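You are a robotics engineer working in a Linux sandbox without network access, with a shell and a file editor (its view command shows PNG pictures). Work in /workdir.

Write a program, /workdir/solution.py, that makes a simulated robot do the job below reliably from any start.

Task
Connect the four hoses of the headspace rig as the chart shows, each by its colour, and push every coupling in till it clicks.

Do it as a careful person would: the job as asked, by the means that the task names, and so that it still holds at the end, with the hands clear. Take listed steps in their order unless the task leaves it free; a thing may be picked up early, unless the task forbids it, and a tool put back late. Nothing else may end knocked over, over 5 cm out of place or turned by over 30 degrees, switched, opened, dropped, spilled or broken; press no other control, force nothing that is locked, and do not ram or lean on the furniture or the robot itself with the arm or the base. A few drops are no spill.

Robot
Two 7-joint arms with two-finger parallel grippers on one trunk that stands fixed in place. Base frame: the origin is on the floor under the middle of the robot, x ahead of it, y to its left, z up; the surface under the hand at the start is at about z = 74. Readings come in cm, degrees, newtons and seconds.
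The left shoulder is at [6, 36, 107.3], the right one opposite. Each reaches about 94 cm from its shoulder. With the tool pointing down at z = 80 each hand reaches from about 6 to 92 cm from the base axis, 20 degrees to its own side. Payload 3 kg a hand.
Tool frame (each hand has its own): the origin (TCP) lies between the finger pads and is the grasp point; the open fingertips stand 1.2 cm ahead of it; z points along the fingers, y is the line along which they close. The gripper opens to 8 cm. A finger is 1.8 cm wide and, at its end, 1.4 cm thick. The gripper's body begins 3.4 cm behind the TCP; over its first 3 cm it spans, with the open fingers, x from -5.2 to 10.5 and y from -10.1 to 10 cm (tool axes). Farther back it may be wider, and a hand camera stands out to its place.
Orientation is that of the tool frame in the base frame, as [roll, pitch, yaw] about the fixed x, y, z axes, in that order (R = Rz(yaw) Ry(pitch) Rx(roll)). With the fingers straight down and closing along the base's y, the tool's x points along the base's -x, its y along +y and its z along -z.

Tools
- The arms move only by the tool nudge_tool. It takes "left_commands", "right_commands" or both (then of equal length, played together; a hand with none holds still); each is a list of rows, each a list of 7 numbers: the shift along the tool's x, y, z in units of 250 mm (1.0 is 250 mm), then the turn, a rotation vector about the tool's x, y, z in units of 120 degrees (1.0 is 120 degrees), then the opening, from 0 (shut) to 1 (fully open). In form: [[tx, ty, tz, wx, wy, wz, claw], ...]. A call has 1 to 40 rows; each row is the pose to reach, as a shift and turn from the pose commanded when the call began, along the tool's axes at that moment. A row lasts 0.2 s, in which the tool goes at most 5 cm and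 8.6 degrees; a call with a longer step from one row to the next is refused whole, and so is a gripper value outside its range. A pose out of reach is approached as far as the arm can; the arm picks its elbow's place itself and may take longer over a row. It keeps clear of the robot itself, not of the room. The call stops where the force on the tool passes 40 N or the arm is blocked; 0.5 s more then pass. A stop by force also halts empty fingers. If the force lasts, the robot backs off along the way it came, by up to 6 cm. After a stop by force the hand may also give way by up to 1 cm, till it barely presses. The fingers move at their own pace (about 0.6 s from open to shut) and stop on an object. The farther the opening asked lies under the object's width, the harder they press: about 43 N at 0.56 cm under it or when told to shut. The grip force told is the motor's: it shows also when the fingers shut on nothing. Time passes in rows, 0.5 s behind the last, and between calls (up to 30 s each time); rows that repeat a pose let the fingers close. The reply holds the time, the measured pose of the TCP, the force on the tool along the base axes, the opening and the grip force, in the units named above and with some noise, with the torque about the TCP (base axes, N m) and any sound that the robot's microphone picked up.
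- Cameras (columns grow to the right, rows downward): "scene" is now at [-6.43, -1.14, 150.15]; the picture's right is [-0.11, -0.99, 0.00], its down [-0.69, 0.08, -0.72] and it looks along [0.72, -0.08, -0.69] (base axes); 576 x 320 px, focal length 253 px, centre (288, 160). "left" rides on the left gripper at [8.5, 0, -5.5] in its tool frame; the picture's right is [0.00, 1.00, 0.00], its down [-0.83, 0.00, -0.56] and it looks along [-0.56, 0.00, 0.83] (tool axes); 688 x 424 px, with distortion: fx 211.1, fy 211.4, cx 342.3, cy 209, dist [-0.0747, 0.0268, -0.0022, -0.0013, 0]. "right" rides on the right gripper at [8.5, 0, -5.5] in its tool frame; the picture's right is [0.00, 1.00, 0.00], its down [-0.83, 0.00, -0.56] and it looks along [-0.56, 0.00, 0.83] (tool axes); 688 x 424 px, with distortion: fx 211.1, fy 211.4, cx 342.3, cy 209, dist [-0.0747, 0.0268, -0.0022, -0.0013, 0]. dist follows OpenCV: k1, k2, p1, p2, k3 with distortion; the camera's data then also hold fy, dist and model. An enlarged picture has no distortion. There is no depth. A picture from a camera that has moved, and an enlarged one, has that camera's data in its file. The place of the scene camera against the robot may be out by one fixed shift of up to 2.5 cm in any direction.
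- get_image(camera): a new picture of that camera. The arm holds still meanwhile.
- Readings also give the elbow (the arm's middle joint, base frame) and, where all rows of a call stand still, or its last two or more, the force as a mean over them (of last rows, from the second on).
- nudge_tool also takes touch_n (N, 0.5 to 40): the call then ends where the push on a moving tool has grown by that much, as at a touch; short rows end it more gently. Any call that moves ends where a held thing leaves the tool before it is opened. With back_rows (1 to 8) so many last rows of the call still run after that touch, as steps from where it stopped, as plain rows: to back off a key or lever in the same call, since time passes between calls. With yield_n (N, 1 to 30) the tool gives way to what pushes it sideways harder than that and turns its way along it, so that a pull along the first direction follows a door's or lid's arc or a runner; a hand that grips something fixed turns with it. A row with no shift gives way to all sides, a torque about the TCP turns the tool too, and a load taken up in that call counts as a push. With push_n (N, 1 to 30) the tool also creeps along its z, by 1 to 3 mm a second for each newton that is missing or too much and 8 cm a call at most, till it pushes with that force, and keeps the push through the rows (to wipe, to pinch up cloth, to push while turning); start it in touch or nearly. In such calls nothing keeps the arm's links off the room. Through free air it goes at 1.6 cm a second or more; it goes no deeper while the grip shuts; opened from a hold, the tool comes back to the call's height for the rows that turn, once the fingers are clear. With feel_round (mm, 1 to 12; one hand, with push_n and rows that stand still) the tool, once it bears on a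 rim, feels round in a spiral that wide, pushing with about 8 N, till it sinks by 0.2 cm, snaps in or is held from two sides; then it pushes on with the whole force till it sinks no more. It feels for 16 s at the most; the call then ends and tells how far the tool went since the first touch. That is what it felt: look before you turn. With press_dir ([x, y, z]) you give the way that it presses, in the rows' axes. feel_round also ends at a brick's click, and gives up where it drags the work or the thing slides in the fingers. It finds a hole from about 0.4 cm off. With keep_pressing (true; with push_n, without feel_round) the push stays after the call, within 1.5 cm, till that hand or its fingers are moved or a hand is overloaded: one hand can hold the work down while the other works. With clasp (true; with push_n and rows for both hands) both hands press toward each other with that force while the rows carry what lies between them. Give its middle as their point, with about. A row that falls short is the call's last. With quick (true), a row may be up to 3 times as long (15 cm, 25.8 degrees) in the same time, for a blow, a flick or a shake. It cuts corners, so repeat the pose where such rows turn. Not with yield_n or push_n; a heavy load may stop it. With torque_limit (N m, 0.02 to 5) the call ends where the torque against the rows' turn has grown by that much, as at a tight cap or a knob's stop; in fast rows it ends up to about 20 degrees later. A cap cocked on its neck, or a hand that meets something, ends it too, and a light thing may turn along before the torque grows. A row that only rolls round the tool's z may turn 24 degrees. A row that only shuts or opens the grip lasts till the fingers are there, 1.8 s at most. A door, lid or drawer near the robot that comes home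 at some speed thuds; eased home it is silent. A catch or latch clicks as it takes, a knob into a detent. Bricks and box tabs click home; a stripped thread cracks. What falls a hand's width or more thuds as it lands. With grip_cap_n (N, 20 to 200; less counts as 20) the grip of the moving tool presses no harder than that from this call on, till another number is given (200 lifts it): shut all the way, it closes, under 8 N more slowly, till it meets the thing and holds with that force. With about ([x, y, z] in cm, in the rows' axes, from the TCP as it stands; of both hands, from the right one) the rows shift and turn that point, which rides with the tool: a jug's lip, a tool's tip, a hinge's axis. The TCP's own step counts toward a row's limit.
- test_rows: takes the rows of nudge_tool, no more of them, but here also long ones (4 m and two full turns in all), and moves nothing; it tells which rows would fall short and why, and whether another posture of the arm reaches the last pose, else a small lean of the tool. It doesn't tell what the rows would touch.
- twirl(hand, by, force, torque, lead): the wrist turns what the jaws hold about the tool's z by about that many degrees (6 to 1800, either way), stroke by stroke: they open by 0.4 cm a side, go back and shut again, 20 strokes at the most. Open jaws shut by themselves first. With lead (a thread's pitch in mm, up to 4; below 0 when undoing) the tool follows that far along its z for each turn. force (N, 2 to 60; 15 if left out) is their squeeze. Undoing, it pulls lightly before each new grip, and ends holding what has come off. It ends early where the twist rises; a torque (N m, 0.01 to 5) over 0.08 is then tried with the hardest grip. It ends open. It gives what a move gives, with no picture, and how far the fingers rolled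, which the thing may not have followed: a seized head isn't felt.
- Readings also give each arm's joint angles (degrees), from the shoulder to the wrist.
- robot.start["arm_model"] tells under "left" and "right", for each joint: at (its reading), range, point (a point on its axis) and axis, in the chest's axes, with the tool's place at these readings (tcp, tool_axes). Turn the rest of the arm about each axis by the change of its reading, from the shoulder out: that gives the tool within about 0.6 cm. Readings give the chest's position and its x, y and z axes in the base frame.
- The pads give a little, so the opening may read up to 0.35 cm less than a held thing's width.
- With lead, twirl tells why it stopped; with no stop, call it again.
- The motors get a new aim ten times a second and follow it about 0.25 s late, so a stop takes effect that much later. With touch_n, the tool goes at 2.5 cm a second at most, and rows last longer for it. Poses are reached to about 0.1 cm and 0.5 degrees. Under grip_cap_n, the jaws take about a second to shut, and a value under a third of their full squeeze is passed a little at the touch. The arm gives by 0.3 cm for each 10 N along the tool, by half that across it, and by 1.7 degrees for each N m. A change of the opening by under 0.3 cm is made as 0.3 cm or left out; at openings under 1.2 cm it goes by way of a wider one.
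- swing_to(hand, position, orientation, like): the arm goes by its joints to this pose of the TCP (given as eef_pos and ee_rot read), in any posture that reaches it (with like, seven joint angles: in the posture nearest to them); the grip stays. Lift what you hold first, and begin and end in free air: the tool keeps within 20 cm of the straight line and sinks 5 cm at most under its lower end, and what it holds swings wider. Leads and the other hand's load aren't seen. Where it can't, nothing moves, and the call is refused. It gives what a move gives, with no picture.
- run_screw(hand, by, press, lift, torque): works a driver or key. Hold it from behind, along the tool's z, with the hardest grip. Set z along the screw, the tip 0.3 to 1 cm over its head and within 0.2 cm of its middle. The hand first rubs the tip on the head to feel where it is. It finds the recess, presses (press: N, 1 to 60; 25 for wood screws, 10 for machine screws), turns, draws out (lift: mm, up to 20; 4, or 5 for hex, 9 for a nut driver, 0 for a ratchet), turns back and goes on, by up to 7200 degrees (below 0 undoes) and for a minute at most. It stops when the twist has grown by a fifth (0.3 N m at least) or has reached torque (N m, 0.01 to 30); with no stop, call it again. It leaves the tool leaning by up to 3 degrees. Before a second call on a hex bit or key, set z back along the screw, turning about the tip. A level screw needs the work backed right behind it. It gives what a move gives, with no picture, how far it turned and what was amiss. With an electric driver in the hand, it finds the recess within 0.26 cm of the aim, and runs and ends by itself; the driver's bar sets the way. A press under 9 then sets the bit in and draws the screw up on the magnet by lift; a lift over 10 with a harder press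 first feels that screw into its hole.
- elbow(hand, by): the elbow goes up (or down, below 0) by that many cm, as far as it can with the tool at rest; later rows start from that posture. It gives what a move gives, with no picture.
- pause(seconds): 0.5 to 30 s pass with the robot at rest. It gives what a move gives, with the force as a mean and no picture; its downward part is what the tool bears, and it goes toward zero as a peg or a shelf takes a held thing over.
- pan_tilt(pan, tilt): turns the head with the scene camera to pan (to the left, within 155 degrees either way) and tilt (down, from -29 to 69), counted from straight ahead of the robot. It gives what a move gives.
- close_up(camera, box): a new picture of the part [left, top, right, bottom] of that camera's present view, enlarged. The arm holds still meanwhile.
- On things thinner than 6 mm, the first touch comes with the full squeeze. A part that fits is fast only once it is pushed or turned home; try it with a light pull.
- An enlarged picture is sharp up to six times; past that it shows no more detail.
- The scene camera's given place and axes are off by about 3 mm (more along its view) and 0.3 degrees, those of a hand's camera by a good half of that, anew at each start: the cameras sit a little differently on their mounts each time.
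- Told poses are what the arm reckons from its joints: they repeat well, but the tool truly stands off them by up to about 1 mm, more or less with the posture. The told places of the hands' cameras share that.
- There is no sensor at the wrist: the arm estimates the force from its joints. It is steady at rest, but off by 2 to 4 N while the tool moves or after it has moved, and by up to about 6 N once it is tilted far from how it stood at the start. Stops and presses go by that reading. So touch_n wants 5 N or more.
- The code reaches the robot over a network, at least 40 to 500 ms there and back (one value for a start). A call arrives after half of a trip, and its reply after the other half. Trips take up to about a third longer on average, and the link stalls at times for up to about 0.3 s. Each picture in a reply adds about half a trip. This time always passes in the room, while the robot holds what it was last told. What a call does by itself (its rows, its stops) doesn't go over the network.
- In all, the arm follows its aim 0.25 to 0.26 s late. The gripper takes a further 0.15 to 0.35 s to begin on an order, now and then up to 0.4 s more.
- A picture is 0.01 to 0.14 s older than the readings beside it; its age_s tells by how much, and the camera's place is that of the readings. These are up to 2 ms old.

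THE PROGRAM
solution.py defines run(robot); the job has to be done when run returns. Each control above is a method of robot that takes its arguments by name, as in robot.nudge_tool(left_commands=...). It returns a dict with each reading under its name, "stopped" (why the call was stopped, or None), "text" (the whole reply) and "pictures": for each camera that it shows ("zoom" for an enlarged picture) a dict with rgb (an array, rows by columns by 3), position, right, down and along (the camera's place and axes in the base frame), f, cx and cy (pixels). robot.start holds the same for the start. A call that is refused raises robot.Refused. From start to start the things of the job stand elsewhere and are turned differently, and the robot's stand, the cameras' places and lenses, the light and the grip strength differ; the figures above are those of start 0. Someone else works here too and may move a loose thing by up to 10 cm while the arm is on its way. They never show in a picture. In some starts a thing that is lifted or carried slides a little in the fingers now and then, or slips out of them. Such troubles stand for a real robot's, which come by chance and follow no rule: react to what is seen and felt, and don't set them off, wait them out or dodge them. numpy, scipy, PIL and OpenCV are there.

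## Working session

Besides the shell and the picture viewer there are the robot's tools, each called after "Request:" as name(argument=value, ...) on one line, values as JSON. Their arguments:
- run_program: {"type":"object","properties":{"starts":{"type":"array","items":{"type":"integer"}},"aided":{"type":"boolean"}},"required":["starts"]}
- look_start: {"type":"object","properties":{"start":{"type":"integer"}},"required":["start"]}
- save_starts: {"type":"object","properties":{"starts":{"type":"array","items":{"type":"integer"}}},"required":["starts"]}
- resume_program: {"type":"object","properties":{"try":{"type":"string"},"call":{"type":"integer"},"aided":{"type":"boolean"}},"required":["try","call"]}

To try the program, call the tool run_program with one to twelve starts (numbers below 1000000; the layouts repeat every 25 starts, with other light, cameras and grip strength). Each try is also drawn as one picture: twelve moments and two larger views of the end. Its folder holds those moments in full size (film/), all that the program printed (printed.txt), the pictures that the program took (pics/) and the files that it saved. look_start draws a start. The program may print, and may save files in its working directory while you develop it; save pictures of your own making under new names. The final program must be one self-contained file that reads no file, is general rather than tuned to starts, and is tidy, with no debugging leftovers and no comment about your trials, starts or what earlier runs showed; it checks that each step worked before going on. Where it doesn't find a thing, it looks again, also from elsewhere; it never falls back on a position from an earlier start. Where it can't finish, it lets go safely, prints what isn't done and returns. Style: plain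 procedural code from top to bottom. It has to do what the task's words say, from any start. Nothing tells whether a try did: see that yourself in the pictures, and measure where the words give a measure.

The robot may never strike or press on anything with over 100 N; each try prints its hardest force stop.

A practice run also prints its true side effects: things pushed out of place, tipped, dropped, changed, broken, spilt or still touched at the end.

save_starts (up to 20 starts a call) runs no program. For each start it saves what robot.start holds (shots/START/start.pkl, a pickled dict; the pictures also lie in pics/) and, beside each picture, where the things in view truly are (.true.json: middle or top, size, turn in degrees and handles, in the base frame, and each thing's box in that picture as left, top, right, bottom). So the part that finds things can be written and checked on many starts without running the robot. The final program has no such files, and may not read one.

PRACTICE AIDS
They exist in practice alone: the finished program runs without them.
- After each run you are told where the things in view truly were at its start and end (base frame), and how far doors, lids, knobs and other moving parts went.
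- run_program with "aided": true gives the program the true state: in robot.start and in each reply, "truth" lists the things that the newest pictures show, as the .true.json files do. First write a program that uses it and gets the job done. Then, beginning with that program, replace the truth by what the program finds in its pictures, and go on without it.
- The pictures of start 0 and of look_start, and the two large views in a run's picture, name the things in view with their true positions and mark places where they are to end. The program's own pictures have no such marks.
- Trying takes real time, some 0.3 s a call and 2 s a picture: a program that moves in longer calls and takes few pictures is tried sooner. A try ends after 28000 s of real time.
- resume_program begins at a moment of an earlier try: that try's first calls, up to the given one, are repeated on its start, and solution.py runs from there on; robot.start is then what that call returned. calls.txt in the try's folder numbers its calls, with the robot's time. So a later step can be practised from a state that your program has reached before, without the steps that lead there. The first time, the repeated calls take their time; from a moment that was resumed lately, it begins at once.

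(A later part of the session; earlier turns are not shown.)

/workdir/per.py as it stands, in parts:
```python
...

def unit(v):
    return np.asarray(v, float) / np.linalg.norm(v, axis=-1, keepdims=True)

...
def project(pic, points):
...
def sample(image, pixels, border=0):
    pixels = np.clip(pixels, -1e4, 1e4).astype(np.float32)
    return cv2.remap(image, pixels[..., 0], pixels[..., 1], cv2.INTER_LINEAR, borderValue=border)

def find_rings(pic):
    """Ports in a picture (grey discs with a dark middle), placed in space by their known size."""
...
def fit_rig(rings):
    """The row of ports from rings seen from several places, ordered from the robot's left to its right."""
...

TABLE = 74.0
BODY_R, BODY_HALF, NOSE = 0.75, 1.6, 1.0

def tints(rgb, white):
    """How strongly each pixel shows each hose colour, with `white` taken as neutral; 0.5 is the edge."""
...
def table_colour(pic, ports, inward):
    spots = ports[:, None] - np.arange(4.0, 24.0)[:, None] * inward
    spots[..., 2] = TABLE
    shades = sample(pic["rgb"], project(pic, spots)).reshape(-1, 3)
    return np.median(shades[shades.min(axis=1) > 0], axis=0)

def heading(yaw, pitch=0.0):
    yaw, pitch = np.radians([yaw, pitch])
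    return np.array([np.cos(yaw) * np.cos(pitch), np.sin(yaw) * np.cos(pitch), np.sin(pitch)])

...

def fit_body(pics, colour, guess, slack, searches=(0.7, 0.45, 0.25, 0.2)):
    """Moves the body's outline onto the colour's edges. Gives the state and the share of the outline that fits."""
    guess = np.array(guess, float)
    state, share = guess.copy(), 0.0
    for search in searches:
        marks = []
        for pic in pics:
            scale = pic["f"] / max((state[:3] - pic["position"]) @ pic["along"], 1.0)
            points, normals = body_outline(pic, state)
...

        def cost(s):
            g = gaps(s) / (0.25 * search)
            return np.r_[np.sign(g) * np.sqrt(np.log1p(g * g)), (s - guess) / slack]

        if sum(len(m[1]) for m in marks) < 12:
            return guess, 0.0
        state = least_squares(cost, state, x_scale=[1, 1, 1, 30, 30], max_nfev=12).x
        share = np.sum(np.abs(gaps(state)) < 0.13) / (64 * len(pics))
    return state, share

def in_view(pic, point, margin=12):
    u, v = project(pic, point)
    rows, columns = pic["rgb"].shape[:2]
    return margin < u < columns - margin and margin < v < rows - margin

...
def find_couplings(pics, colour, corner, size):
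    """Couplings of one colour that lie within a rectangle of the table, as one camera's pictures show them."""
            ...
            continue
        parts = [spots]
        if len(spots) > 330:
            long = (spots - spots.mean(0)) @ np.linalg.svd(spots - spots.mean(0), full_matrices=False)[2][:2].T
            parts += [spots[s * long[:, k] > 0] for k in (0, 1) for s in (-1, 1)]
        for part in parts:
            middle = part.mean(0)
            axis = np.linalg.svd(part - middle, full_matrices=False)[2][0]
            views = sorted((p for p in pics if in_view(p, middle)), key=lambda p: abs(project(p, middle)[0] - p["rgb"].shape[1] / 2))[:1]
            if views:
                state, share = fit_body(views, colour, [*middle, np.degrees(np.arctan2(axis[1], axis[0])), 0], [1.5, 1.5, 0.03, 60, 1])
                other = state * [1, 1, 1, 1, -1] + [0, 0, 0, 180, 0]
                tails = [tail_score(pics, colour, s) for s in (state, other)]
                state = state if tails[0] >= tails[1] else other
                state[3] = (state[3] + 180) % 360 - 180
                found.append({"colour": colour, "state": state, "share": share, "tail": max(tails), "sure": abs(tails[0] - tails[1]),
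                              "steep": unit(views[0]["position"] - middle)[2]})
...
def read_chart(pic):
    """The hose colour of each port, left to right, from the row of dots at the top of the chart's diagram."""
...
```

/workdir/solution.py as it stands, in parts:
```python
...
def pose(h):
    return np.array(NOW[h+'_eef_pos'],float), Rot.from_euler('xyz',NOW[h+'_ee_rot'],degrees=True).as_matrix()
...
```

```bash
cd /workdir; mkdir -p src; python3 - <<'EOF'
s=open('per.py').read()
body=s[s.index('def unit(v):'):]
body=body.replace('''
TABLE = 74.0
BODY_R, BODY_HALF, NOSE = 0.75, 1.6, 1.0
''','')
import re
body=re.sub(r'\n\n+def ','\n\n\ndef ',body)
open('src/b_vision.py','w').write('\n\n# ---------------------------------------------------------------- pictures\n\n'+body)
EOF
cat > src/a_head.py <<'EOF'
"""Connects the four hoses of the headspace rig as its chart shows. Units: cm, degrees, newtons."""
import itertools

import cv2
import numpy as np
from scipy.optimize import least_squares
from scipy.spatial.transform import Rotation
import pickle, time  #DBG
LOG = open("log.txt", "w")  #DBG
np.set_printoptions(precision=2, suppress=True, linewidth=200)  #DBG
def log(*a): print(f"{NOW.get('t', 0):6.1f}", *a, file=LOG, flush=True)  #DBG
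def dump(tag, thing): pickle.dump(thing, open(f"d{NOW['t']:06.1f}_{tag}.pkl", "wb"))  #DBG
def bare(pic): return {k: v for k, v in pic.items() if k != "tints"}  #DBG
def true_of(colour): return [(t["centre"], t["yaw"] + 90, t["tilt"]) for t in NOW.get("truth") or [] if t["name"] == colour + " hose coupling"]  #DBG

UP = np.array([0.0, 0.0, 1.0])
TABLE = 74.0
HANDS = {"left": 1, "right": -1}
COLOURS = ("blue", "green", "yellow", "red")
HUES = {"blue": (222, 28, 0.30), "green": (138, 32, 0.23), "yellow": (44, 18, 0.36), "red": (2, 18, 0.40)}  # hue, spread, saturation

RING_R = 0.978                           # radius of a port's grey disc
BODY_R, BODY_HALF, NOSE = 0.75, 1.6, 1.0  # a coupling: half width and half length of its body, length of its nose
TILT = 22.0                              # forward lean of the fingers; it keeps the hand off the things on the units
GRIP_BACK, GRIP_UP = 1.05, 0.85          # the TCP's place behind and above the middle of a held body
CARRY_Z = TABLE + 8.5
CELL = 0.1                               # grain of the table maps

NOW = {}     # latest readings
AIM = {}     # per hand: commanded position and rotation, its yaw and tilt, and the opening
WHITE = {}   # per hand camera: the table's colour
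RIG = {}     # ports, their colours, the rig's axes, close measurements and the ports that are done
EOF
cat > src/c_motion.py <<'EOF'


# ---------------------------------------------------------------- moving

def frame(yaw, tilt):
    """Tool axes with the fingers down and leaning by `tilt` toward the heading `yaw`; the camera is behind them."""
    return Rotation.from_euler("ZY", [yaw, -tilt], degrees=True).as_matrix() @ np.diag([-1.0, 1.0, -1.0])


def measured(hand):
    return np.array(NOW[hand + "_eef_pos"], float), Rotation.from_euler("xyz", NOW[hand + "_ee_rot"], degrees=True).as_matrix()


def force(hand):
    return np.array(NOW[hand + "_wrist_force"], float)


def take_aim_from_readings(hand):
    position, axes = measured(hand)
    aim = AIM.setdefault(hand, {"yaw": 0.0, "opening": 8.0, "parked": False})
    yaw = np.degrees(np.arctan2(-axes[0, 1], axes[1, 1]))
    aim.update(at=position, axes=axes, yaw=aim["yaw"] + wrap(yaw - aim["yaw"]), tilt=np.degrees(np.arcsin(-axes[2, 0])))


def wrap(angle):
    return (angle + 180) % 360 - 180


def stages(hand, ways, step, turn):
    """Short steps from the commanded pose through the (position, yaw, tilt) poses of `ways`."""
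    at, yaw, tilt = AIM[hand]["at"], AIM[hand]["yaw"], AIM[hand]["tilt"]
    poses = []
    for to, to_yaw, to_tilt in ways:
        count = int(max(1, np.ceil(np.linalg.norm(to - at) / step), np.ceil(np.hypot(to_yaw - yaw, to_tilt - tilt) / turn)))
        poses += [(at + k * (to - at), yaw + k * (to_yaw - yaw), tilt + k * (to_tilt - tilt)) for k in np.arange(1, count + 1) / count]
        at, yaw, tilt = np.asarray(to, float), to_yaw, to_tilt
    return poses


def commands(hand, poses):
    aim = AIM[hand]
    rows = [np.r_[aim["axes"].T @ (at - aim["at"]) / 25,
                  Rotation.from_matrix(aim["axes"].T @ frame(yaw, tilt)).as_rotvec(degrees=True) / 120,
                  aim["opening"] / 8].tolist() for at, yaw, tilt in poses]
    return {hand + "_commands": rows}


def move(robot, hand, ways, step=3.5, turn=7.0, opening=None, loaded=False, **options):
    """Moves a hand through `ways`. True if it got there without a stop."""
    aim = AIM[hand]
    aim["parked"] = False
    if opening is not None:
        aim["opening"] = opening
    poses = stages(hand, ways, step, turn)
    while poses:
        count = 1
        while count < min(40, len(poses)) and abs(poses[count][1] - aim["yaw"]) < 150:
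            count += 1
        call(robot.nudge_tool(**commands(hand, poses[:count]), **options))
        at, yaw, tilt = poses[count - 1]
        aim.update(at=at, axes=frame(yaw, tilt), yaw=yaw, tilt=tilt)
        poses = poses[count:]
        if NOW["stopped"]:
            log("STOP", hand, NOW["stopped"], measured(hand)[0], "aim", at, "F", force(hand))  #DBG
            take_aim_from_readings(hand)
            return False
    position, axes = measured(hand)
    miss = Rotation.from_matrix(aim["axes"].T @ axes).as_rotvec()
    if np.linalg.norm(position - aim["at"]) > 1 or np.linalg.norm(miss) > 0.07: log("SHORT", hand, position, aim["at"], np.degrees(miss), NOW["text"][-200:] if "short" in NOW["text"] else "")  #DBG
    if loaded:
        return True
    if np.linalg.norm(position - aim["at"]) > 1 or np.linalg.norm(miss) > 0.07:
        take_aim_from_readings(hand)
        return False
    aim.update(at=(aim["at"] + position) / 2, axes=aim["axes"] @ Rotation.from_rotvec(miss / 2).as_matrix())
    return True


def call(reply):
    NOW.update(reply)
    if any(word in line for line in reply["text"].splitlines() if line.startswith("heard") for word in ("snap", "click")):
        NOW["clicked"] = True
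    if "heard" in reply["text"]: log([l for l in reply["text"].splitlines() if "heard" in l])  #DBG
    return reply


def shift(robot, hand, by, **options):
    aim = AIM[hand]
    return move(robot, hand, [(aim["at"] + by, aim["yaw"], aim["tilt"])], **options)


def set_grip(robot, hand, opening):
    AIM[hand]["opening"] = opening
    call(robot.nudge_tool(**{hand + "_commands": [[0, 0, 0, 0, 0, 0, opening / 8]] * 3}))
    return NOW[hand + "_width"]


def in_reach(robot, hand, ways):
    poses = stages(hand, ways, 15.0, 30.0)
    return len(poses) <= 40 and "short" not in robot.test_rows(**commands(hand, poses))["text"]


def rise(robot, hand, height):
    """Straight up from the work; a hand that is low beside the rig first draws back a little."""
    at = AIM[hand]["at"]
    if at[2] < height - 0.5:
        near = "in" in RIG and depth_of(at) < 9
        shift(robot, hand, (height - at[2]) * UP - (0.25 * (height - at[2]) * RIG["in"] if near else 0))


def use_hand(robot, hand):
    """Parks the other hand at its own side."""
    for other, side in HANDS.items():
        if other != hand and not AIM[other]["parked"]:
            rise(robot, other, TABLE + 20)
            move(robot, other, [(np.array([42.0, 50.0 * side, TABLE + 30]), 0.0, 0.0)], step=4.5)
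            AIM[other]["parked"] = True


def picture(robot, hand, box=None):
    reply = call(robot.get_image(camera=hand) if box is None else robot.close_up(camera=hand, box=[int(b) for b in box]))
    pic = dict(reply["pictures"][hand if box is None else "zoom"])
    if hand in WHITE:
        pic["tints"] = tints(pic["rgb"], WHITE[hand])
    return pic


def camera_now(hand):
    """The hand camera's data at the hand's present pose."""
    position, axes = measured(hand)
    own = AIM[hand]["camera"]
    return dict(own, position=position + axes @ own["position"], **{k: axes @ own[k] for k in ("right", "down", "along")})


def box_around(camera, points, least=40):
    rows, columns = camera["rgb"].shape[:2]
    pixels = project(camera, points)
    middle = (pixels.min(axis=0) + pixels.max(axis=0)) / 2
    span = np.ptp(pixels, axis=0)
    half = np.array([columns, rows]) * min(max(span[0] / columns, span[1] / rows, least / rows), 1.0) / 2
    middle = np.clip(middle, half, [columns, rows] - half)
    return [int(round(v)) for v in np.r_[middle - half, middle + half]]


def zoom_on(robot, hand, point, radius):
    camera = camera_now(hand)
    corners = point + radius * np.array([camera["right"], -camera["right"], camera["down"], -camera["down"]])
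    return picture(robot, hand, box_around(camera, corners, least=72))
EOF
cat > src/d_rig.py <<'EOF'


# ---------------------------------------------------------------- the rig and its chart

def depth_of(points):
    """Distance in front of the units' faces."""
    return (RIG["ports"][0] - points) @ RIG["in"]


def side_of(points):
    """Distance to the left of the rig's middle."""
    return (points - RIG["ports"].mean(axis=0)) @ RIG["side"]


def rig_point(depth, side, height):
    return (RIG["ports"].mean(axis=0) - depth * RIG["in"] + side * RIG["side"]) * [1, 1, 0] + height * UP


def find_rig(robot):
    rings = []
    for x, middle, height, tilt in ((54, -2, 22, 25), (52, -14, 26, 20), (52, 10, 26, 20), (44, -2, 30, 25)):
        for hand in sorted(HANDS, key=lambda h: -HANDS[h] * (middle - AIM["left"]["at"][1] + 20)):
            move(robot, hand, [(np.array([x, middle + 20.0 * HANDS[hand], TABLE + height]), 0.0, tilt)], step=4.5, opening=8.0)
        for hand in HANDS:
            for box in ([20, 100, 364, 312], [324, 100, 668, 312]):
                rings += find_rings(picture(robot, hand, box))
        rig = fit_rig(rings)
        if rig and len(rig["ports"]) == 2 * len(COLOURS):
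            RIG.update(rig, yaw=np.degrees(np.arctan2(rig["in"][1], rig["in"][0])), close={}, done=set())
            for hand in HANDS:
                WHITE[hand] = table_colour(picture(robot, hand), rig["ports"], rig["in"])
            log("rig", rig["ports"][:, 1], rig["ports"][[0, -1], 0], rig["ports"][0, 2], WHITE)  #DBG
            return True
    return False


def find_chart(robot):
    for hand in HANDS:
        use_hand(robot, hand)
    for reach, height in ((30, 28), (42, 28), (24, 34), (60, 30)):
        middle = rig_point(-18, 0, TABLE + height)
        toward = middle - robot.start["pictures"]["scene"]["position"]
        call(robot.pan_tilt(pan=float(np.degrees(np.arctan2(toward[1], toward[0]))), tilt=float(-np.degrees(np.arcsin(unit(toward)[2])))))
        view = picture(robot, "scene")
        corners = [middle + a * reach * RIG["side"] + b * 0.7 * reach * UP for a in (-1, 1) for b in (-1, 1)]
        colours = read_chart(picture(robot, "scene", box_around(view, corners)))
        if colours:
            RIG["colours"] = colours
            log("chart", colours)  #DBG
            return True
    return False


def measure_port(robot, hand, port):
    """A port's place as this hand's camera sees it from close by, held as it will be for the push."""
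    if (hand, port) in RIG["close"]:
        return True
    use_hand(robot, hand)
    rough = RIG["ports"][port]
    for back, aside, above in ((8.0, 0.0, 3.0), (9.0, 1.5, 4.5), (11.0, -1.5, 4.5)):
        spot = rough - back * RIG["in"] + aside * RIG["side"] + above * UP
        move(robot, hand, [(spot + 7 * UP - 2 * RIG["in"], RIG["yaw"], TILT), (spot, RIG["yaw"], TILT)], opening=8.0)
        call(robot.pause(seconds=0.5))
        rings = [r for r in find_rings(zoom_on(robot, hand, rough, 3.0)) if np.linalg.norm(r["at"] - rough) < 1.8]
        if rings:
            on_face = rings[0]["from"] + rings[0]["ray"] * depth_of(rings[0]["from"]) / (rings[0]["ray"] @ RIG["in"])
            RIG["close"][hand, port] = 0.7 * rings[0]["at"] + 0.3 * on_face
            log("port", hand, port, rings[0]["at"], on_face)  #DBG
            return True
    return False
EOF
cat > src/e_table.py <<'EOF'


# ---------------------------------------------------------------- what lies on the table

def hover(robot, hand, depth, side, height):
    """Holds a hand so that its camera stands `height` above a place on the table."""
    tilt = -10.0
    at = rig_point(depth, side, TABLE + height) - frame(RIG["yaw"], tilt) @ AIM[hand]["camera"]["position"]
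    rise(robot, hand, TABLE + 18)
    move(robot, hand, [(at, RIG["yaw"], tilt)], step=4.5, opening=8.0)


def table_map(pics, corner, size):
    """A picture of a rectangle of the table from straight above: the cells that show each hose colour."""
    xs, ys = (corner[i] + np.arange(0, size[i], CELL) for i in (0, 1))
    grid = np.stack(np.broadcast_arrays(xs[:, None], ys[None], TABLE + 0.4), -1)
    pixels = [project(pic, grid) for pic in pics]
    masks = {c: np.max([sample(pic["tints"][c], at) for pic, at in zip(pics, pixels)], axis=0) > 0.5 for c in COLOURS}
    free = depth_of(grid) > 0
    return {"corner": np.array(corner[:2]), "grid": grid, "masks": {c: m & free for c, m in masks.items()}, "pixels": pixels}


def disc(radius):
    return cv2.getStructuringElement(cv2.MORPH_ELLIPSE, (2 * int(round(radius / CELL)) + 1,) * 2)


def crossings(table):
    """Pairs (lower, upper) of hoses that cross: the upper one shows in a gap between two pieces of the lower."""
    pairs = set()
    for lower in COLOURS:
        count, labels, stats, _ = cv2.connectedComponentsWithStats(table["masks"][lower].astype(np.uint8))
        pieces = [cv2.dilate((labels == k).astype(np.uint8), disc(0.6)) for k in range(1, count) if stats[k, 4] > 40]
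        if len(pieces) > 1:
            gaps = np.sum(pieces, axis=0) > 1
            pairs |= {(lower, upper) for upper in COLOURS if upper != lower and (gaps & table["masks"][upper]).sum() > 8}
    return pairs


def seat_state(port):
    return np.r_[RIG["ports"][port] - BODY_HALF * RIG["in"], RIG["yaw"], 0.0]


def is_seat_image(pics, coupling):
    """True if this find is only a coupling that sits in its port, seen against the table."""
    ray = unit(coupling["state"][:3] - pics[0]["position"])
    return any(np.linalg.norm(np.cross(seat_state(port)[:3] - pics[0]["position"], ray)) < 1.3
               for port in RIG["done"] if RIG["colours"][port] == coupling["colour"])


def open_ports(colour):
    return [port for port, c in enumerate(RIG["colours"]) if c == colour and port not in RIG["done"]]


def survey(robot, depth=25.0, spread=19.0, height=34.0):
    """Looks down with both hands. Gives the loose couplings and the crossings of the hoses."""
    for hand in sorted(HANDS, key=lambda h: AIM[h]["parked"]):
        hover(robot, hand, depth, spread * HANDS[hand], height)
    found, under = [], set()
    for hand in HANDS:
        pics = [picture(robot, hand, [130, 0, 558, 264]), picture(robot, hand)]
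        dump("survey_" + hand, [bare(p) for p in pics])  #DBG
        corner = pics[0]["position"][:2] - [0.45 * height, 1.25 * height]
        size = (0.45 * height + depth, 2.5 * height)
        for colour in COLOURS:
            if open_ports(colour):
                found += [c for c in find_couplings(pics, colour, corner, size) if depth_of(c["state"][:3]) > 0.3 and not is_seat_image(pics, c)]
        under |= crossings(table_map(pics[:1], corner, size))
    loose = []
    for one in sorted(found, key=lambda c: -(c["share"] + c["steep"] + 0.3 * c["tail"])):
        same = [c for c in loose if c["colour"] == one["colour"]]
        if len(same) < len(open_ports(one["colour"])) and all(np.linalg.norm(c["state"][:3] - one["state"][:3]) > 2.0 for c in same):
            if one["tail"] > 0.25 or one["share"] > 0.75:
                loose.append(one)
    log("survey", " ".join(f"{c['colour'][0]}{c['state'][[0, 1, 3]].round(0)}{c['share']:.1f}/{c['sure']:.1f}" for c in loose), "under", under)  #DBG
    return loose, under


def inspect(robot, coupling):
    """Looks at a coupling from straight above. Gives it anew, with maps of the room around it, or None."""
    spot = coupling["state"][:3]
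    hand = "left" if spot[1] > 0 else "right"
    use_hand(robot, hand)
    hover(robot, hand, max(depth_of(spot) + 2, 12), side_of(spot), 29.0)
    pics = [zoom_on(robot, hand, spot, 9.0), picture(robot, hand)]
    dump("inspect_" + hand, [bare(p) for p in pics])  #DBG
    near = [c for c in find_couplings(pics[:1], coupling["colour"], spot[:2] - 5, (10, 10))
            if np.linalg.norm(c["state"][:3] - spot) < 2.5 and not is_seat_image(pics, c)]
    if not near:
        return None
    coupling = min(near, key=lambda c: np.linalg.norm(c["state"][:3] - spot))
    table = table_map(pics, spot[:2] - 28, (56, 56))
    grid, state = table["grid"], coupling["state"]
    along = (grid - state[:3]) @ heading(state[3])
    across = np.abs((grid - state[:3]) @ heading(state[3] + 90))
    itself = (along < 2.3) & (along > -4.5) & (across < 1.2)
    hoses = np.any([mask & ~(itself & (colour == coupling["colour"])) for colour, mask in table["masks"].items()], axis=0)
    shade = sample(cv2.GaussianBlur(pics[1]["rgb"], (0, 0), 1.0).astype(np.float32), table["pixels"][1]) / np.float32(WHITE[hand])
    bright, dark = shade.max(axis=2), shade.min(axis=2)
    foreign = (bright > 0) & ((bright - dark > 0.13 * bright) | (bright < 0.3))
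    coloured = cv2.dilate(np.any(list(table["masks"].values()), axis=0).astype(np.uint8), disc(0.6)) > 0
    solid = cv2.morphologyEx((foreign & ~coloured).astype(np.uint8), cv2.MORPH_OPEN, disc(0.8)) > 0
    solid |= cv2.morphologyEx(np.any(list(table["masks"].values()), axis=0).astype(np.uint8), cv2.MORPH_OPEN, disc(1.9)) > 0
    solid &= (np.abs(side_of(grid)) > np.abs(side_of(RIG["ports"])).max() + 3) | (depth_of(grid) > 3)
    solid |= depth_of(grid) < 0.3
    for port in RIG["done"]:
        solid |= (depth_of(grid) < 4.2) & (np.abs(side_of(grid) - side_of(RIG["ports"][port])) < 0.9)
    table.update(hoses=distance_map(hoses), solid=distance_map(solid))
    cv2.imwrite(f"map{NOW['t']:06.1f}.jpg", np.clip(np.where(solid[..., None], shade * [90, 90, 200], np.where(hoses[..., None], shade * 70, shade[..., ::-1] * 150)), 0, 255)[::-1, ::-1].astype(np.uint8))  #DBG
    log("inspect", coupling["colour"], state, f"{coupling['share']:.2f} {coupling['sure']:.2f}", true_of(coupling["colour"]))  #DBG
    return dict(coupling, table=table)


def distance_map(mask):
    """Distance to the mask's cells, below zero inside it."""
    mask = mask.astype(np.uint8)
    return CELL * (cv2.distanceTransform(1 - mask, cv2.DIST_L2, 5) - cv2.distanceTransform(mask, cv2.DIST_L2, 5))


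def room(table, kind, at, yaw, *patches):
    """Least distance to hoses or solid things from rectangles (back, front, right, left) that ride with the hand."""
    least = 9.0
    for back, front, right, left in patches:
        ahead, aside = np.meshgrid(np.linspace(back, front, int((front - back) / 0.3) + 2), np.linspace(right, left, int((left - right) / 0.3) + 2))
        points = at + ahead[..., None] * heading(yaw) + aside[..., None] * heading(yaw + 90)
        least = min(least, sample(table[kind], ((points[..., :2] - table["corner"]) / CELL)[..., ::-1], 9.0).min())
    return float(least)


def hand_room(table, at, yaw):
    return room(table, "solid", at, yaw, (-6.0, 0.8, -10.2, 10.2), (-13.0, 3.0, -2.5, 2.5))


def best_grasp(coupling):
    """The grip on the rear of the body that leaves most room; the jaws may be turned against it, as they set it straight."""
    state, table = coupling["state"], coupling["table"]
    options = []
    for twist, back, extra in itertools.product((0, -10, 10, -20, 20, -30, 30), (GRIP_BACK, GRIP_BACK + 0.25, GRIP_BACK - 0.25), (1.5, 0.9)):
        yaw = RIG["yaw"] + wrap(state[3] + twist - RIG["yaw"])
        opening = (2 * BODY_R + 1.8 * abs(np.sin(np.radians(twist)))) / np.cos(np.radians(twist)) + extra
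        at = state[:3] - (back - 0.4) * heading(state[3]) - 0.4 * heading(yaw)
        at[2] = TABLE + BODY_R + GRIP_UP
        fingers = room(table, "hoses", at, yaw, (-0.6, 1.4, -opening / 2 - 1.4, opening / 2 + 1.4))
        body = hand_room(table, at, yaw)
        score = 6 * min(fingers, 0.4) + 6 * min(body, 0.6) - abs(twist) / 25 - abs(back - GRIP_BACK) + 0.4 * extra
        options.append({"at": at, "yaw": yaw, "opening": opening, "fingers": fingers, "body": body, "score": score, "back": back, "twist": twist})
    return max(options, key=lambda o: (o["body"] > 0.2, o["score"]))
EOF
cat > src/f_work.py <<'EOF'


# ---------------------------------------------------------------- taking and plugging a coupling

def held_state(robot, hand, colour, last=None):
    """The held coupling's state, counted from the TCP of a hand with no yaw and the usual tilt. None if it is not seen."""
    position, axes = measured(hand)
    level = frame(0, TILT) @ axes.T
    usual = np.array([GRIP_BACK, 0, -GRIP_UP, 0, 0])
    pic = zoom_on(robot, hand, position + level.T @ usual[:3], 2.4)
    pic.update(position=level @ (pic["position"] - position), **{k: level @ pic[k] for k in ("right", "down", "along")})
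    dump("held_" + hand + "_" + colour, (bare(pic), WHITE[hand]))  #DBG
    guesses = [usual if last is None else last] + [usual + [ahead, 0, lift, 0, pitch] for ahead, lift, pitch in
                                                   ((0, -0.3, -20), (0, 0.3, 20), (1, 0, 0), (-1, 0, 0), (0, -0.6, 0), (0, 0.6, 0))]
    best, best_share = None, 0.5
    for guess in guesses:
        state, share = fit_body([pic], colour, guess, [0.25, 0.3, 0.3, 1.0, 6.0], searches=(0.5, 0.3, 0.15, 0.1), close=0.06)
        if share > best_share + (0 if best is None else 0.06):
            best, best_share = state, share
        if best_share > 0.72:
            break
    log("held", best, f"{best_share:.2f}", "w", NOW[hand + "_width"], "tcp", position, true_of(colour))  #DBG
    return best


def take(robot, hand, coupling, grasp):
    """Grips a coupling where it lies. True if the fingers hold its body."""
    at, yaw, state = grasp["at"], grasp["yaw"], coupling["state"]
    if not move(robot, hand, approach(at, yaw)[:-1], opening=grasp["opening"]):
        return False
    pic = zoom_on(robot, hand, state[:3], 3.5)
    seen, share = fit_body([pic], coupling["colour"], state, [0.5, 0.5, 0.1, 10, 2])
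    log("above", seen, f"{share:.2f}")  #DBG
    if share < 0.4 or np.linalg.norm(seen[:3] - state[:3]) > 0.9:
        return False
    across = heading(yaw + 90)
    at = at + ((seen[:3] - state[:3]) @ across) * across + 0.5 * ((seen[:3] - state[:3]) @ heading(yaw)) * heading(yaw)
    move(robot, hand, [(at + 2.5 * UP, yaw, TILT)], step=1.5)
    if not move(robot, hand, [(at, yaw, TILT)], step=0.3, touch_n=7.0):
        if measured(hand)[0][2] > at[2] + 0.5:
            return False
    width = set_grip(robot, hand, 0.0)
    log("grip", width, measured(hand)[0], force(hand))  #DBG
    return 1.2 < width < 1.68


def approach(at, yaw):
    lead = at + 17 * UP - max(0.0, 15 - depth_of(at)) * RIG["in"]
    return [(lead, yaw, TILT), (at + 6 * UP, yaw, TILT), (at, yaw, TILT)]


def let_go(robot, hand, opening=2.8):
    set_grip(robot, hand, opening)
    take_aim_from_readings(hand)
    shift(robot, hand, 3 * UP, step=1.0)
    rise(robot, hand, CARRY_Z + 3)


def put_down(robot, hand, at, yaw):
    """Lays the held coupling on the table."""
    above = np.r_[at[:2], max(AIM[hand]["at"][2], at[2] + 2)]
    move(robot, hand, [(above, yaw, TILT)], step=2.0, touch_n=15.0)
    shift(robot, hand, (at[2] + 0.1 - AIM[hand]["at"][2]) * UP, step=0.4, touch_n=7.0)
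    let_go(robot, hand)


def push_pose(hand, port, held):
    """Where the hand is when the coupling that it holds is home in this port."""
    tilt = TILT - held[4]
    turn = frame(RIG["yaw"], tilt) @ frame(0, TILT).T
    nose = held[:3] + (BODY_HALF + NOSE) * heading(0, held[4])
    return RIG["close"].get((hand, port), RIG["ports"][port]) + NOSE * RIG["in"] - turn @ nose, RIG["yaw"], tilt


def carry_ways(at, yaw, home):
    """From above a place on the table to the front of a port, high enough to pass over plugged hoses."""
    start = np.r_[at[:2], CARRY_Z]
    lane = start - max(0.0, 10 - depth_of(start)) * RIG["in"]
    front = home - 3.0 * RIG["in"]
    over = np.r_[(home - 6.0 * RIG["in"])[:2], CARRY_Z]
    if abs(yaw - RIG["yaw"]) > 25:
        lane = lane + (over - lane) * min(0.5, 6 / np.linalg.norm(over - lane)) * [1, 1, 0] - 2 * RIG["in"]
        return [(start, yaw, TILT), (lane, RIG["yaw"] + np.clip(yaw - RIG["yaw"], -20, 20), TILT), (over, RIG["yaw"], TILT), (front, RIG["yaw"], TILT)]
    return [(start, yaw, TILT), (over, RIG["yaw"], TILT), (front, RIG["yaw"], TILT)]


def push_home(robot, hand, home, yaw, tilt):
    """Pushes along the port's axis in small steps and gives way sideways. True once it has clicked."""
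    inward = RIG["in"]
    move(robot, hand, [(home - (NOSE + 0.4) * inward, yaw, tilt)], step=0.5, touch_n=8.0)
    rest = force(hand)
    NOW["clicked"] = False
    depth = -NOSE + 0.3
    while depth < 1.5:
        went = move(robot, hand, [(home + depth * inward, yaw, tilt)], step=0.15, loaded=True)
        load = force(hand) - rest
        push, gone = -load @ inward, (measured(hand)[0] - home) @ inward
        log("  push", f"{depth:.2f} {gone:.2f}", load, measured(hand)[0] - home, NOW["clicked"])  #DBG
        if NOW["clicked"]:
            return True
        if not went or push > 36 or (push > 16 and gone < -NOSE + 0.05):
            return False
        sideways = load + push * inward
        home = home + 0.015 * sideways * max(0.0, 1 - 2.5 / (np.linalg.norm(sideways) + 1e-6))
        depth += 0.25
    return False


def plug(robot, hand, coupling, grasp, port):
    """Takes a coupling and pushes it into a port. True if it clicked."""
    colour = coupling["colour"]
    if not take(robot, hand, coupling, grasp):
        let_go(robot, hand, grasp["opening"])
        return False
    at, yaw = AIM[hand]["at"], grasp["yaw"]
    shift(robot, hand, 2.5 * UP, step=0.6, touch_n=9.0)
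    held = held_state(robot, hand, colour)
    if held is None or not move(robot, hand, carry_ways(at, yaw, push_pose(hand, port, held)[0]), step=2.0, turn=6.0, touch_n=9.0):
        put_down(robot, hand, at, yaw)
        return False
    for aside, above in ((0, 0), (0, 0.2), (0, -0.2), (0.2, 0), (-0.2, 0)):
        held = held_state(robot, hand, colour, held) if NOW[hand + "_width"] > 1.0 else None
        if held is None:
            break
        home, port_yaw, tilt = push_pose(hand, port, held)
        home = home + aside * RIG["side"] + above * UP
        if push_home(robot, hand, home, port_yaw, tilt):
            held_state(robot, hand, colour, held)  #DBG
            shift(robot, hand, 0.8 * (measured(hand)[0] - AIM[hand]["at"]), loaded=True)
            let_go(robot, hand)
            return True
        move(robot, hand, [(home - 3.0 * RIG["in"], port_yaw, tilt)], step=0.5)
    shift(robot, hand, (CARRY_Z - AIM[hand]["at"][2]) * UP - 3 * RIG["in"], step=1.5, touch_n=12.0)
    put_down(robot, hand, at, yaw)
    return False


# ---------------------------------------------------------------- the job

def pairings(loose, colour):
    """This hose's loose couplings with their ports, left to left so that it does not cross itself; the leading end first."""
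    ends = sorted((c for c in loose if c["colour"] == colour), key=lambda c: -side_of(c["state"][:3]))
    ports = open_ports(colour)
    if len(ends) < len(ports):
        return [(c, min(ports, key=lambda p: abs(side_of(RIG["ports"][p]) - side_of(c["state"][:3])))) for c in ends]
    pairs = list(zip(ends, ports))
    leftward = sum(side_of(RIG["ports"][p]) - side_of(c["state"][:3]) for c, p in pairs) > 0
    return pairs if leftward else pairs[::-1]


def hose_order(loose, under):
    """The order in which the fewest couplings end up beneath a plugged hose and the fewest hoses are pulled from under another."""
    def cost(order):
        total = sum(100 * k for k, colour in enumerate(order) if len(open_ports(colour)) == 1)
        for first, later in itertools.combinations(order, 2):
            span = [side_of(RIG["ports"][p]) for p, c in enumerate(RIG["colours"]) if c == first]
            total += 12 * ((first, later) in under and (later, first) not in under)
            for coupling, port in pairings(loose, later):
                at = coupling["state"][:3]
                if min(span) - 3 < side_of(at) < max(span) + 3 and depth_of(at) < 24:
                    total += 8 + abs(side_of(RIG["ports"][port]) - side_of(at))
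        return total
    return min(itertools.permutations([c for c in COLOURS if open_ports(c)]), key=cost)


def choose_hand(robot, grasp, port):
    home = RIG["ports"][port] - (BODY_HALF + GRIP_BACK) * RIG["in"] + GRIP_UP * UP
    for hand in sorted(HANDS, key=lambda h: -HANDS[h] * (grasp["at"][1] + home[1])):
        use_hand(robot, hand)
        if in_reach(robot, hand, approach(grasp["at"], grasp["yaw"]) + carry_ways(grasp["at"], grasp["yaw"], home) + [(home + RIG["in"], RIG["yaw"], TILT)]):
            return hand
    return None


def run(robot):
    for store in (NOW, AIM, WHITE, RIG):
        store.clear()
    call(robot.start)
    for hand in HANDS:
        take_aim_from_readings(hand)
        position, axes = measured(hand)
        pic = robot.start["pictures"][hand]
        AIM[hand]["camera"] = dict(pic, position=axes.T @ (pic["position"] - position), **{k: axes.T @ pic[k] for k in ("right", "down", "along")})
    if not find_rig(robot) or not find_chart(robot):
        print("Not done: the rig or its chart was not found.")
        return
    for _ in range(16):
        if len(RIG["done"]) == len(RIG["ports"]):
            break
        loose, under = survey(robot)
        order = hose_order(loose, under)
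        log("order", order)  #DBG
        for coupling, port in [pair for colour in order for pair in pairings(loose, colour)]:
            coupling = inspect(robot, coupling)
            if coupling is None:
                continue
            grasp = best_grasp(coupling)
            log("grasp port", port, {k: np.round(v, 2) if k == "at" else round(float(v), 2) for k, v in grasp.items()})  #DBG
            hand = choose_hand(robot, grasp, port) if grasp["body"] > 0.2 else None
            log("hand", hand)  #DBG
            if hand is None or not measure_port(robot, hand, port):
                continue
            if plug(robot, hand, coupling, grasp, port):
                RIG["done"].add(port)
                log("DONE", port)  #DBG
            else: log("FAILED", port)  #DBG
            break
    survey(robot)  #DBG
    for hand in HANDS:
        use_hand(robot, hand)
    print("done", sorted(RIG["done"]))
EOF
sed -i 's/def fit_body(pics, colour, guess, slack, searches=(0.7, 0.45, 0.25, 0.2)):/def fit_body(pics, colour, guess, slack, searches=(0.7, 0.45, 0.25, 0.2), close=0.13):/; s/np.abs(gaps(state)) < 0.13/np.abs(gaps(state)) < close/' src/b_vision.py
python3 - <<'EOF'
s=open('/workdir/src/b_vision.py').read()
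s=s.replace('''views = sorted((p for p in pics if in_view(p, middle)), key=lambda p: abs(project(p, middle)[0] - p["rgb"].shape[1] / 2))[:1]''','''views = [p for p in pics if in_view(p, middle, 25)][:1]''')
open('/workdir/src/b_vision.py','w').write(s)
EOF
cat > build.sh <<'EOF'
#!/bin/bash
cd /workdir
if [ "$1" = final ]; then cat src/*.py | grep -v '#DBG' > solution.py; else cat src/*.py > solution.py; fi
python3 -c "import ast;ast.parse(open('solution.py').read())" && wc -l solution.py
EOF
chmod +x build.sh; ./build.sh
```

```text
889 solution.py
```

Request:
run_program(starts=[1], aided=true)

```text
start 1: the program ran to its end; ended at 1122 s after 888 calls; force stops 0; side effects: none; picture: runs/008_start1/film.png
truly, at the start (base frame, cm): blue hose middle [52.4, -5.2, 74.4]; blue hose coupling middle [65.1, -7.3, 74.7], turned -122.0 degrees; blue hose coupling middle [59.8, -15.8, 74.7], turned -122.0 degrees; green hose middle [55.7, 29.4, 74.4]; green hose coupling middle [68.3, 31.9, 74.7], turned -102.0 degrees; green hose coupling middle [66.3, 22.1, 74.7], turned -102.0 degrees; yellow hose middle [57.3, 14.9, 74.4]; yellow hose coupling middle [70.1, 13.3, 74.7], turned -120.0 degrees; yellow hose coupling middle [65.1, 4.7, 74.7], turned -120.0 degrees; red hose middle [54.9, -38.0, 74.4]; red hose coupling middle [63.8, -28.6, 74.7], turned -66.0 degrees; red hose coupling middle [67.8, -37.8, 74.7], turned -66.0 degrees
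truly, at the end (base frame, cm): blue hose middle [62.9, 17.5, 75.9]; blue hose coupling middle [74.3, 25.2, 78.1], turned -89.0 degrees; blue hose coupling middle [74.3, 10.0, 78.1], turned -91.0 degrees; green hose middle [63.5, 9.2, 76.3]; green hose coupling middle [74.3, 19.7, 78.3], turned -89.0 degrees; green hose coupling middle [74.3, -1.6, 78.1], turned -92.0 degrees; yellow hose middle [63.5, -18.0, 76.5]; yellow hose coupling middle [74.3, -7.3, 78.2], turned -90.0 degrees; yellow hose coupling middle [74.3, -28.7, 78.2], turned -91.0 degrees; red hose middle [62.9, -26.7, 76.2]; red hose coupling middle [74.3, -19.0, 78.2], turned -89.0 degrees; red hose coupling middle [74.3, -34.3, 78.3], turned -90.0 degrees; leather sleeve middle [55.0, -57.5, 75.8], turned -90.0 degrees; gold shoulder plate middle [52.0, -65.5, 74.6], turned -90.0 degrees; square flacon middle [65.0, -56.5, 78.5], turned -90.0 degrees; blue neck insert middle [61.0, -65.5, 74.7], turned -90.0 degrees
done [0, 1, 2, 3, 4, 5, 6, 7]
```

```bash
cd /workdir; R=runs/008_start1; ls $R | wc -l; du -sh $R; df -h . | tail -1; grep -v "^ *[0-9.]* inspect" $R/log.txt | cut -c1-230 | head -75
```

```text
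129
200M	runs/008_start1
/dev/vda        252G  1.8G   80G   3% /
   3.0 rig [ 25.13  19.6    9.8   -1.94  -7.54 -19.14 -28.84 -34.43] [75.52 75.98] 78.27487846283286 {'left': array([147. , 177. , 168.5]), 'right': array([135., 167., 157.])}
   9.5 chart ['blue', 'green', 'blue', 'green', 'yellow', 'red', 'yellow', 'red']
  14.8 survey b[ 60. -16. -33.]1.0/1.0 r[ 64. -29.  24.]1.0/1.0 r[ 68. -38.  23.]1.0/1.0 b[ 65.  -7. -27.]1.0/1.0 g[66. 22. -9.]0.9/1.0 y[ 65.   4. -30.]0.9/1.0 y[ 70.  13. -29.]0.8/1.0 g[ 68.  32. -13.]0.9/1.0 under set()
  14.8 order ('blue', 'red', 'yellow', 'green')
  20.8 grasp port 0 {'at': array([64.2 , -6.75, 75.6 ]), 'yaw': -32.01, 'opening': 3.0, 'fingers': 2.83, 'body': 5.14, 'score': 6.6, 'back': 1.05, 'twist': 0.0}
  25.0 hand left
  29.4 port left 0 [75.62 25.26 78.5 ] [75.52 25.26 78.53]
  33.0 above [ 64.79  -7.05  74.93 -32.14   2.62] 0.86
  38.4 grip 1.39 [64.05 -6.54 75.58] [-0.4 -0.9  1. ]
  39.9 held [ 1.89  0.16 -1.05  1.25 -4.27] 0.67 w 1.39 tcp [64.03 -6.54 78.08] [([65.1, -7.2, 77.2], -32.0, 90), ([59.8, -15.8, 74.7], -32.0, 90)]
  57.2 held [ 1.23  0.06 -0.62  0.11  2.88] 0.73 w 1.39 tcp [69.02 25.07 79.33] [([70.3, 25.1, 78.5], 0.0, 90), ([59.6, -0.6, 74.7], -58.0, 90)]
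  60.6   push -0.70 -0.68 [-0.9 -0.6 -0.9] [-0.68 -0.04 -0.07] False
  61.6   push -0.45 -0.48 [-2.2  1.1  0.5] [-0.48  0.04 -0.01] False
  62.6   push -0.20 -0.37 [-6.3  0.8  0.5] [-0.37  0.02 -0.  ] False
  63.5   push 0.05 -0.28 [-11.1   1.2   1.9] [-0.28  0.01  0.01] False
  64.5   push 0.30 -0.16 [-17.5   2.5   3.8] [-0.16  0.02  0.01] False
  65.5   push 0.55 -0.03 [-20.    2.8   3.9] [-0.03  0.02 -0.01] False
  66.4   push 0.80 -0.00 [-28.4   1.8   6.6] [-0.   -0.01 -0.04] False
  67.4   push 1.05 0.20 [-26.8   1.9   4.9] [ 0.2  -0.04 -0.1 ] False
  68.4 ['heard: snap']
  68.4   push 1.30 0.34 [-31.4   2.1   6.1] [ 0.34 -0.05 -0.19] True
  68.4 held [ 1.66  0.08 -0.57  0.7  10.63] 0.77 w 1.39 tcp [73.13 25.2  79.16] [([74.3, 25.3, 78.3], 0.0, 87), ([59.8, 0.0, 74.7], -67.0, 90)]
  73.5 DONE 0
  78.7 survey r[ 64. -29.  22.]1.0/1.0 r[ 68. -38.  22.]1.0/1.0 g[66. 22. -8.]0.9/1.0 b[ 60.  -0. -67.]0.9/1.0 y[ 65.   4. -29.]0.9/1.0 y[ 70.  13. -28.]0.9/1.0 g[68. 32. -8.]0.9/1.0 under {('yellow', 'blue')}
  78.7 order ('blue', 'red', 'yellow', 'green')
  85.3 grasp port 2 {'at': array([59.4 ,  0.96, 75.6 ]), 'yaw': -65.01, 'opening': 3.0, 'fingers': 2.54, 'body': 6.46, 'score': 6.6, 'back': 1.05, 'twist': 0.0}
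  89.7 hand left
  95.0 port left 2 [75.66  9.96 78.5 ] [75.64  9.96 78.5 ]
  98.5 above [ 59.78   0.42  74.93 -67.6    2.8 ] 0.86
 103.8 grip 1.39 [59.44  1.21 75.61] [-0.6  0.1  0.4]
 105.3 held [ 1.46  0.21 -0.73  0.38  3.32] 0.75 w 1.39 tcp [59.41  1.24 78.08] [([74.3, 25.3, 78.3], 1.0, 88), ([59.9, 0.1, 77.2], -65.0, 90)]
 114.3 held [ 1.25  0.05 -0.66  0.14  2.44] 0.80 w 1.39 tcp [69.64  9.64 79.32] [([74.3, 25.3, 78.2], 1.0, 89), ([70.9, 9.7, 78.4], 0.0, 90)]
 117.4   push -0.70 -0.69 [0.2 0.4 0.1] [-0.69 -0.04  0.05] False
 118.4   push -0.45 -0.48 [-2.8  1.9  1.1] [-0.48 -0.    0.02] False
 119.3   push -0.20 -0.34 [-5.6  1.7  1. ] [-0.34 -0.    0.01] False
 120.3   push 0.05 -0.22 [-10.6   2.9   2.3] [-0.22  0.01  0.03] False
 121.3   push 0.30 -0.14 [-14.9   4.    3.4] [-0.14 -0.02  0.01] False
 122.2   push 0.55 0.10 [-14.9   4.5   3.7] [ 0.1  -0.05 -0.02] False
 123.2 ['heard: snap']
 123.2   push 0.80 0.26 [-17.3   2.5   2.2] [ 0.26 -0.06 -0.07] True
 123.2 held [ 1.8   0.06 -0.67 -0.52 11.1 ] 0.75 w 1.39 tcp [73.09  9.92 79.21] [([74.3, 25.3, 78.2], 1.0, 89), ([74.3, 10.0, 78.3], 0.0, 87)]
 127.9 DONE 2
 133.2 survey r[ 64. -29.  23.]1.0/1.0 r[ 68. -38.  23.]1.0/1.0 g[ 66.  22. -14.]0.9/1.0 g[ 68.  32. -12.]0.9/1.0 y[ 65.   5. -31.]1.0/1.0 y[ 70.  13. -22.]0.8/1.0 under {('yellow', 'blue')}
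 133.2 order ('red', 'yellow', 'green')
 139.0 grasp port 5 {'at': array([ 62.83, -29.05,  75.6 ]), 'yaw': 24.0, 'opening': 3.0, 'fingers': 2.83, 'body': 8.08, 'score': 6.6, 'back': 1.05, 'twist': 0.0}
 139.0 hand right
 142.9 port right 5 [ 76.32 -18.99  78.08] [ 75.86 -19.    78.21]
 145.6 above [ 63.83 -28.61  74.77  23.78  -0.15] 0.84
 151.6 grip 1.39 [ 62.8  -29.03  75.68] [-1.2 -0.3  3.3]
 153.1 held [ 1.32  0.   -0.99 -0.57  0.64] 0.91 w 1.39 tcp [ 62.84 -29.04  78.01] [([63.8, -28.6, 77.1], 24.0, 90), ([67.8, -37.8, 74.7], 24.0, 90)]
 161.8 held [ 1.34  0.06 -1.01 -0.71  1.46] 0.91 w 1.39 tcp [ 70.32 -19.08  79.08] [([71.3, -19.0, 78.2], 0.0, 90), ([68.2, -37.4, 74.7], -22.0, 90)]
 164.9   push -0.70 -0.76 [-1.3  0.4  2.3] [-0.76  0.02  0.03] False
 165.9   push -0.45 -0.65 [-6.8 -0.4  4.4] [-0.65  0.04  0.03] False
 166.8   push -0.20 -0.50 [-10.6  -0.4   4.5] [-0.5   0.04  0.04] False
 167.8   push 0.05 -0.45 [-14.4  -0.6   5.5] [-0.45  0.04  0.01] False
 168.8   push 0.30 -0.37 [-19.1  -2.1   7.8] [-0.37  0.04 -0.05] False
 169.7   push 0.55 -0.22 [-21.1  -2.3   6.2] [-0.22  0.08 -0.12] False
 170.7 ['heard: snap']
 170.7   push 0.80 0.07 [-20.1  -1.5   5.7] [ 0.07  0.05 -0.17] True
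 170.7 held [ 1.59  0.08 -0.97 -0.14  9.66] 0.84 w 1.39 tcp [ 73.34 -19.07  79.24] [([74.3, -19.0, 78.3], 0.0, 88), ([68.3, -37.3, 74.7], -31.0, 90)]
 175.1 DONE 5
 180.1 survey g[ 66.  22. -14.]0.9/1.0 y[ 70.  13. -35.]0.9/1.0 y[ 65.   4. -29.]0.9/1.0 r[ 68. -37. -32.]0.9/1.0 g[68. 32. -9.]0.9/1.0 under {('yellow', 'blue')}
 180.1 order ('red', 'yellow', 'green')
 185.5 grasp port 7 {'at': array([ 67.48, -36.73,  75.6 ]), 'yaw': -31.4, 'opening': 3.0, 'fingers': 2.83, 'body': 2.2, 'score': 6.6, 'back': 1.05, 'twist': 0.0}
 185.5 hand right
 189.2 port right 7 [ 76.2  -34.29  78.12] [ 75.98 -34.3   78.18]
 191.7 above [ 68.35 -37.23  74.73 -31.29  -0.32] 0.86
 196.9 grip 1.39 [ 67.49 -36.67  75.6 ] [-1.4 -2.1  1.4]
 198.5 held [ 1.52  0.09 -1.01  0.14  1.29] 0.84 w 1.39 tcp [ 67.47 -36.71  78.13] [([74.3, -19.0, 78.3], 0.0, 89), ([68.4, -37.2, 77.3], -31.0, 90)]
 205.2 held [ 1.52  0.03 -0.96 -0.48  1.63] 0.91 w 1.39 tcp [ 70.01 -34.43  79.12] [([74.3, -19.0, 78.2], 0.0, 89), ([71.1, -34.4, 78.3], 0.0, 90)]
 208.2   push -0.70 -0.71 [-0.9  0.   0.4] [-0.71 -0.01  0.02] False
 209.2   push -0.45 -0.55 [-3.2 -0.3  0.3] [-0.55 -0.    0.04] False
 210.2   push -0.20 -0.43 [-6.9 -0.1  1.3] [-0.43 -0.    0.03] False
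 211.1   push 0.05 -0.32 [-11.2  -0.4   1.6] [-0.32 -0.01  0.05] False
 212.1   push 0.30 -0.23 [-16.1  -0.3   2.8] [-0.23 -0.01  0.04] False
```

View /workdir/runs/008_start1/film.png

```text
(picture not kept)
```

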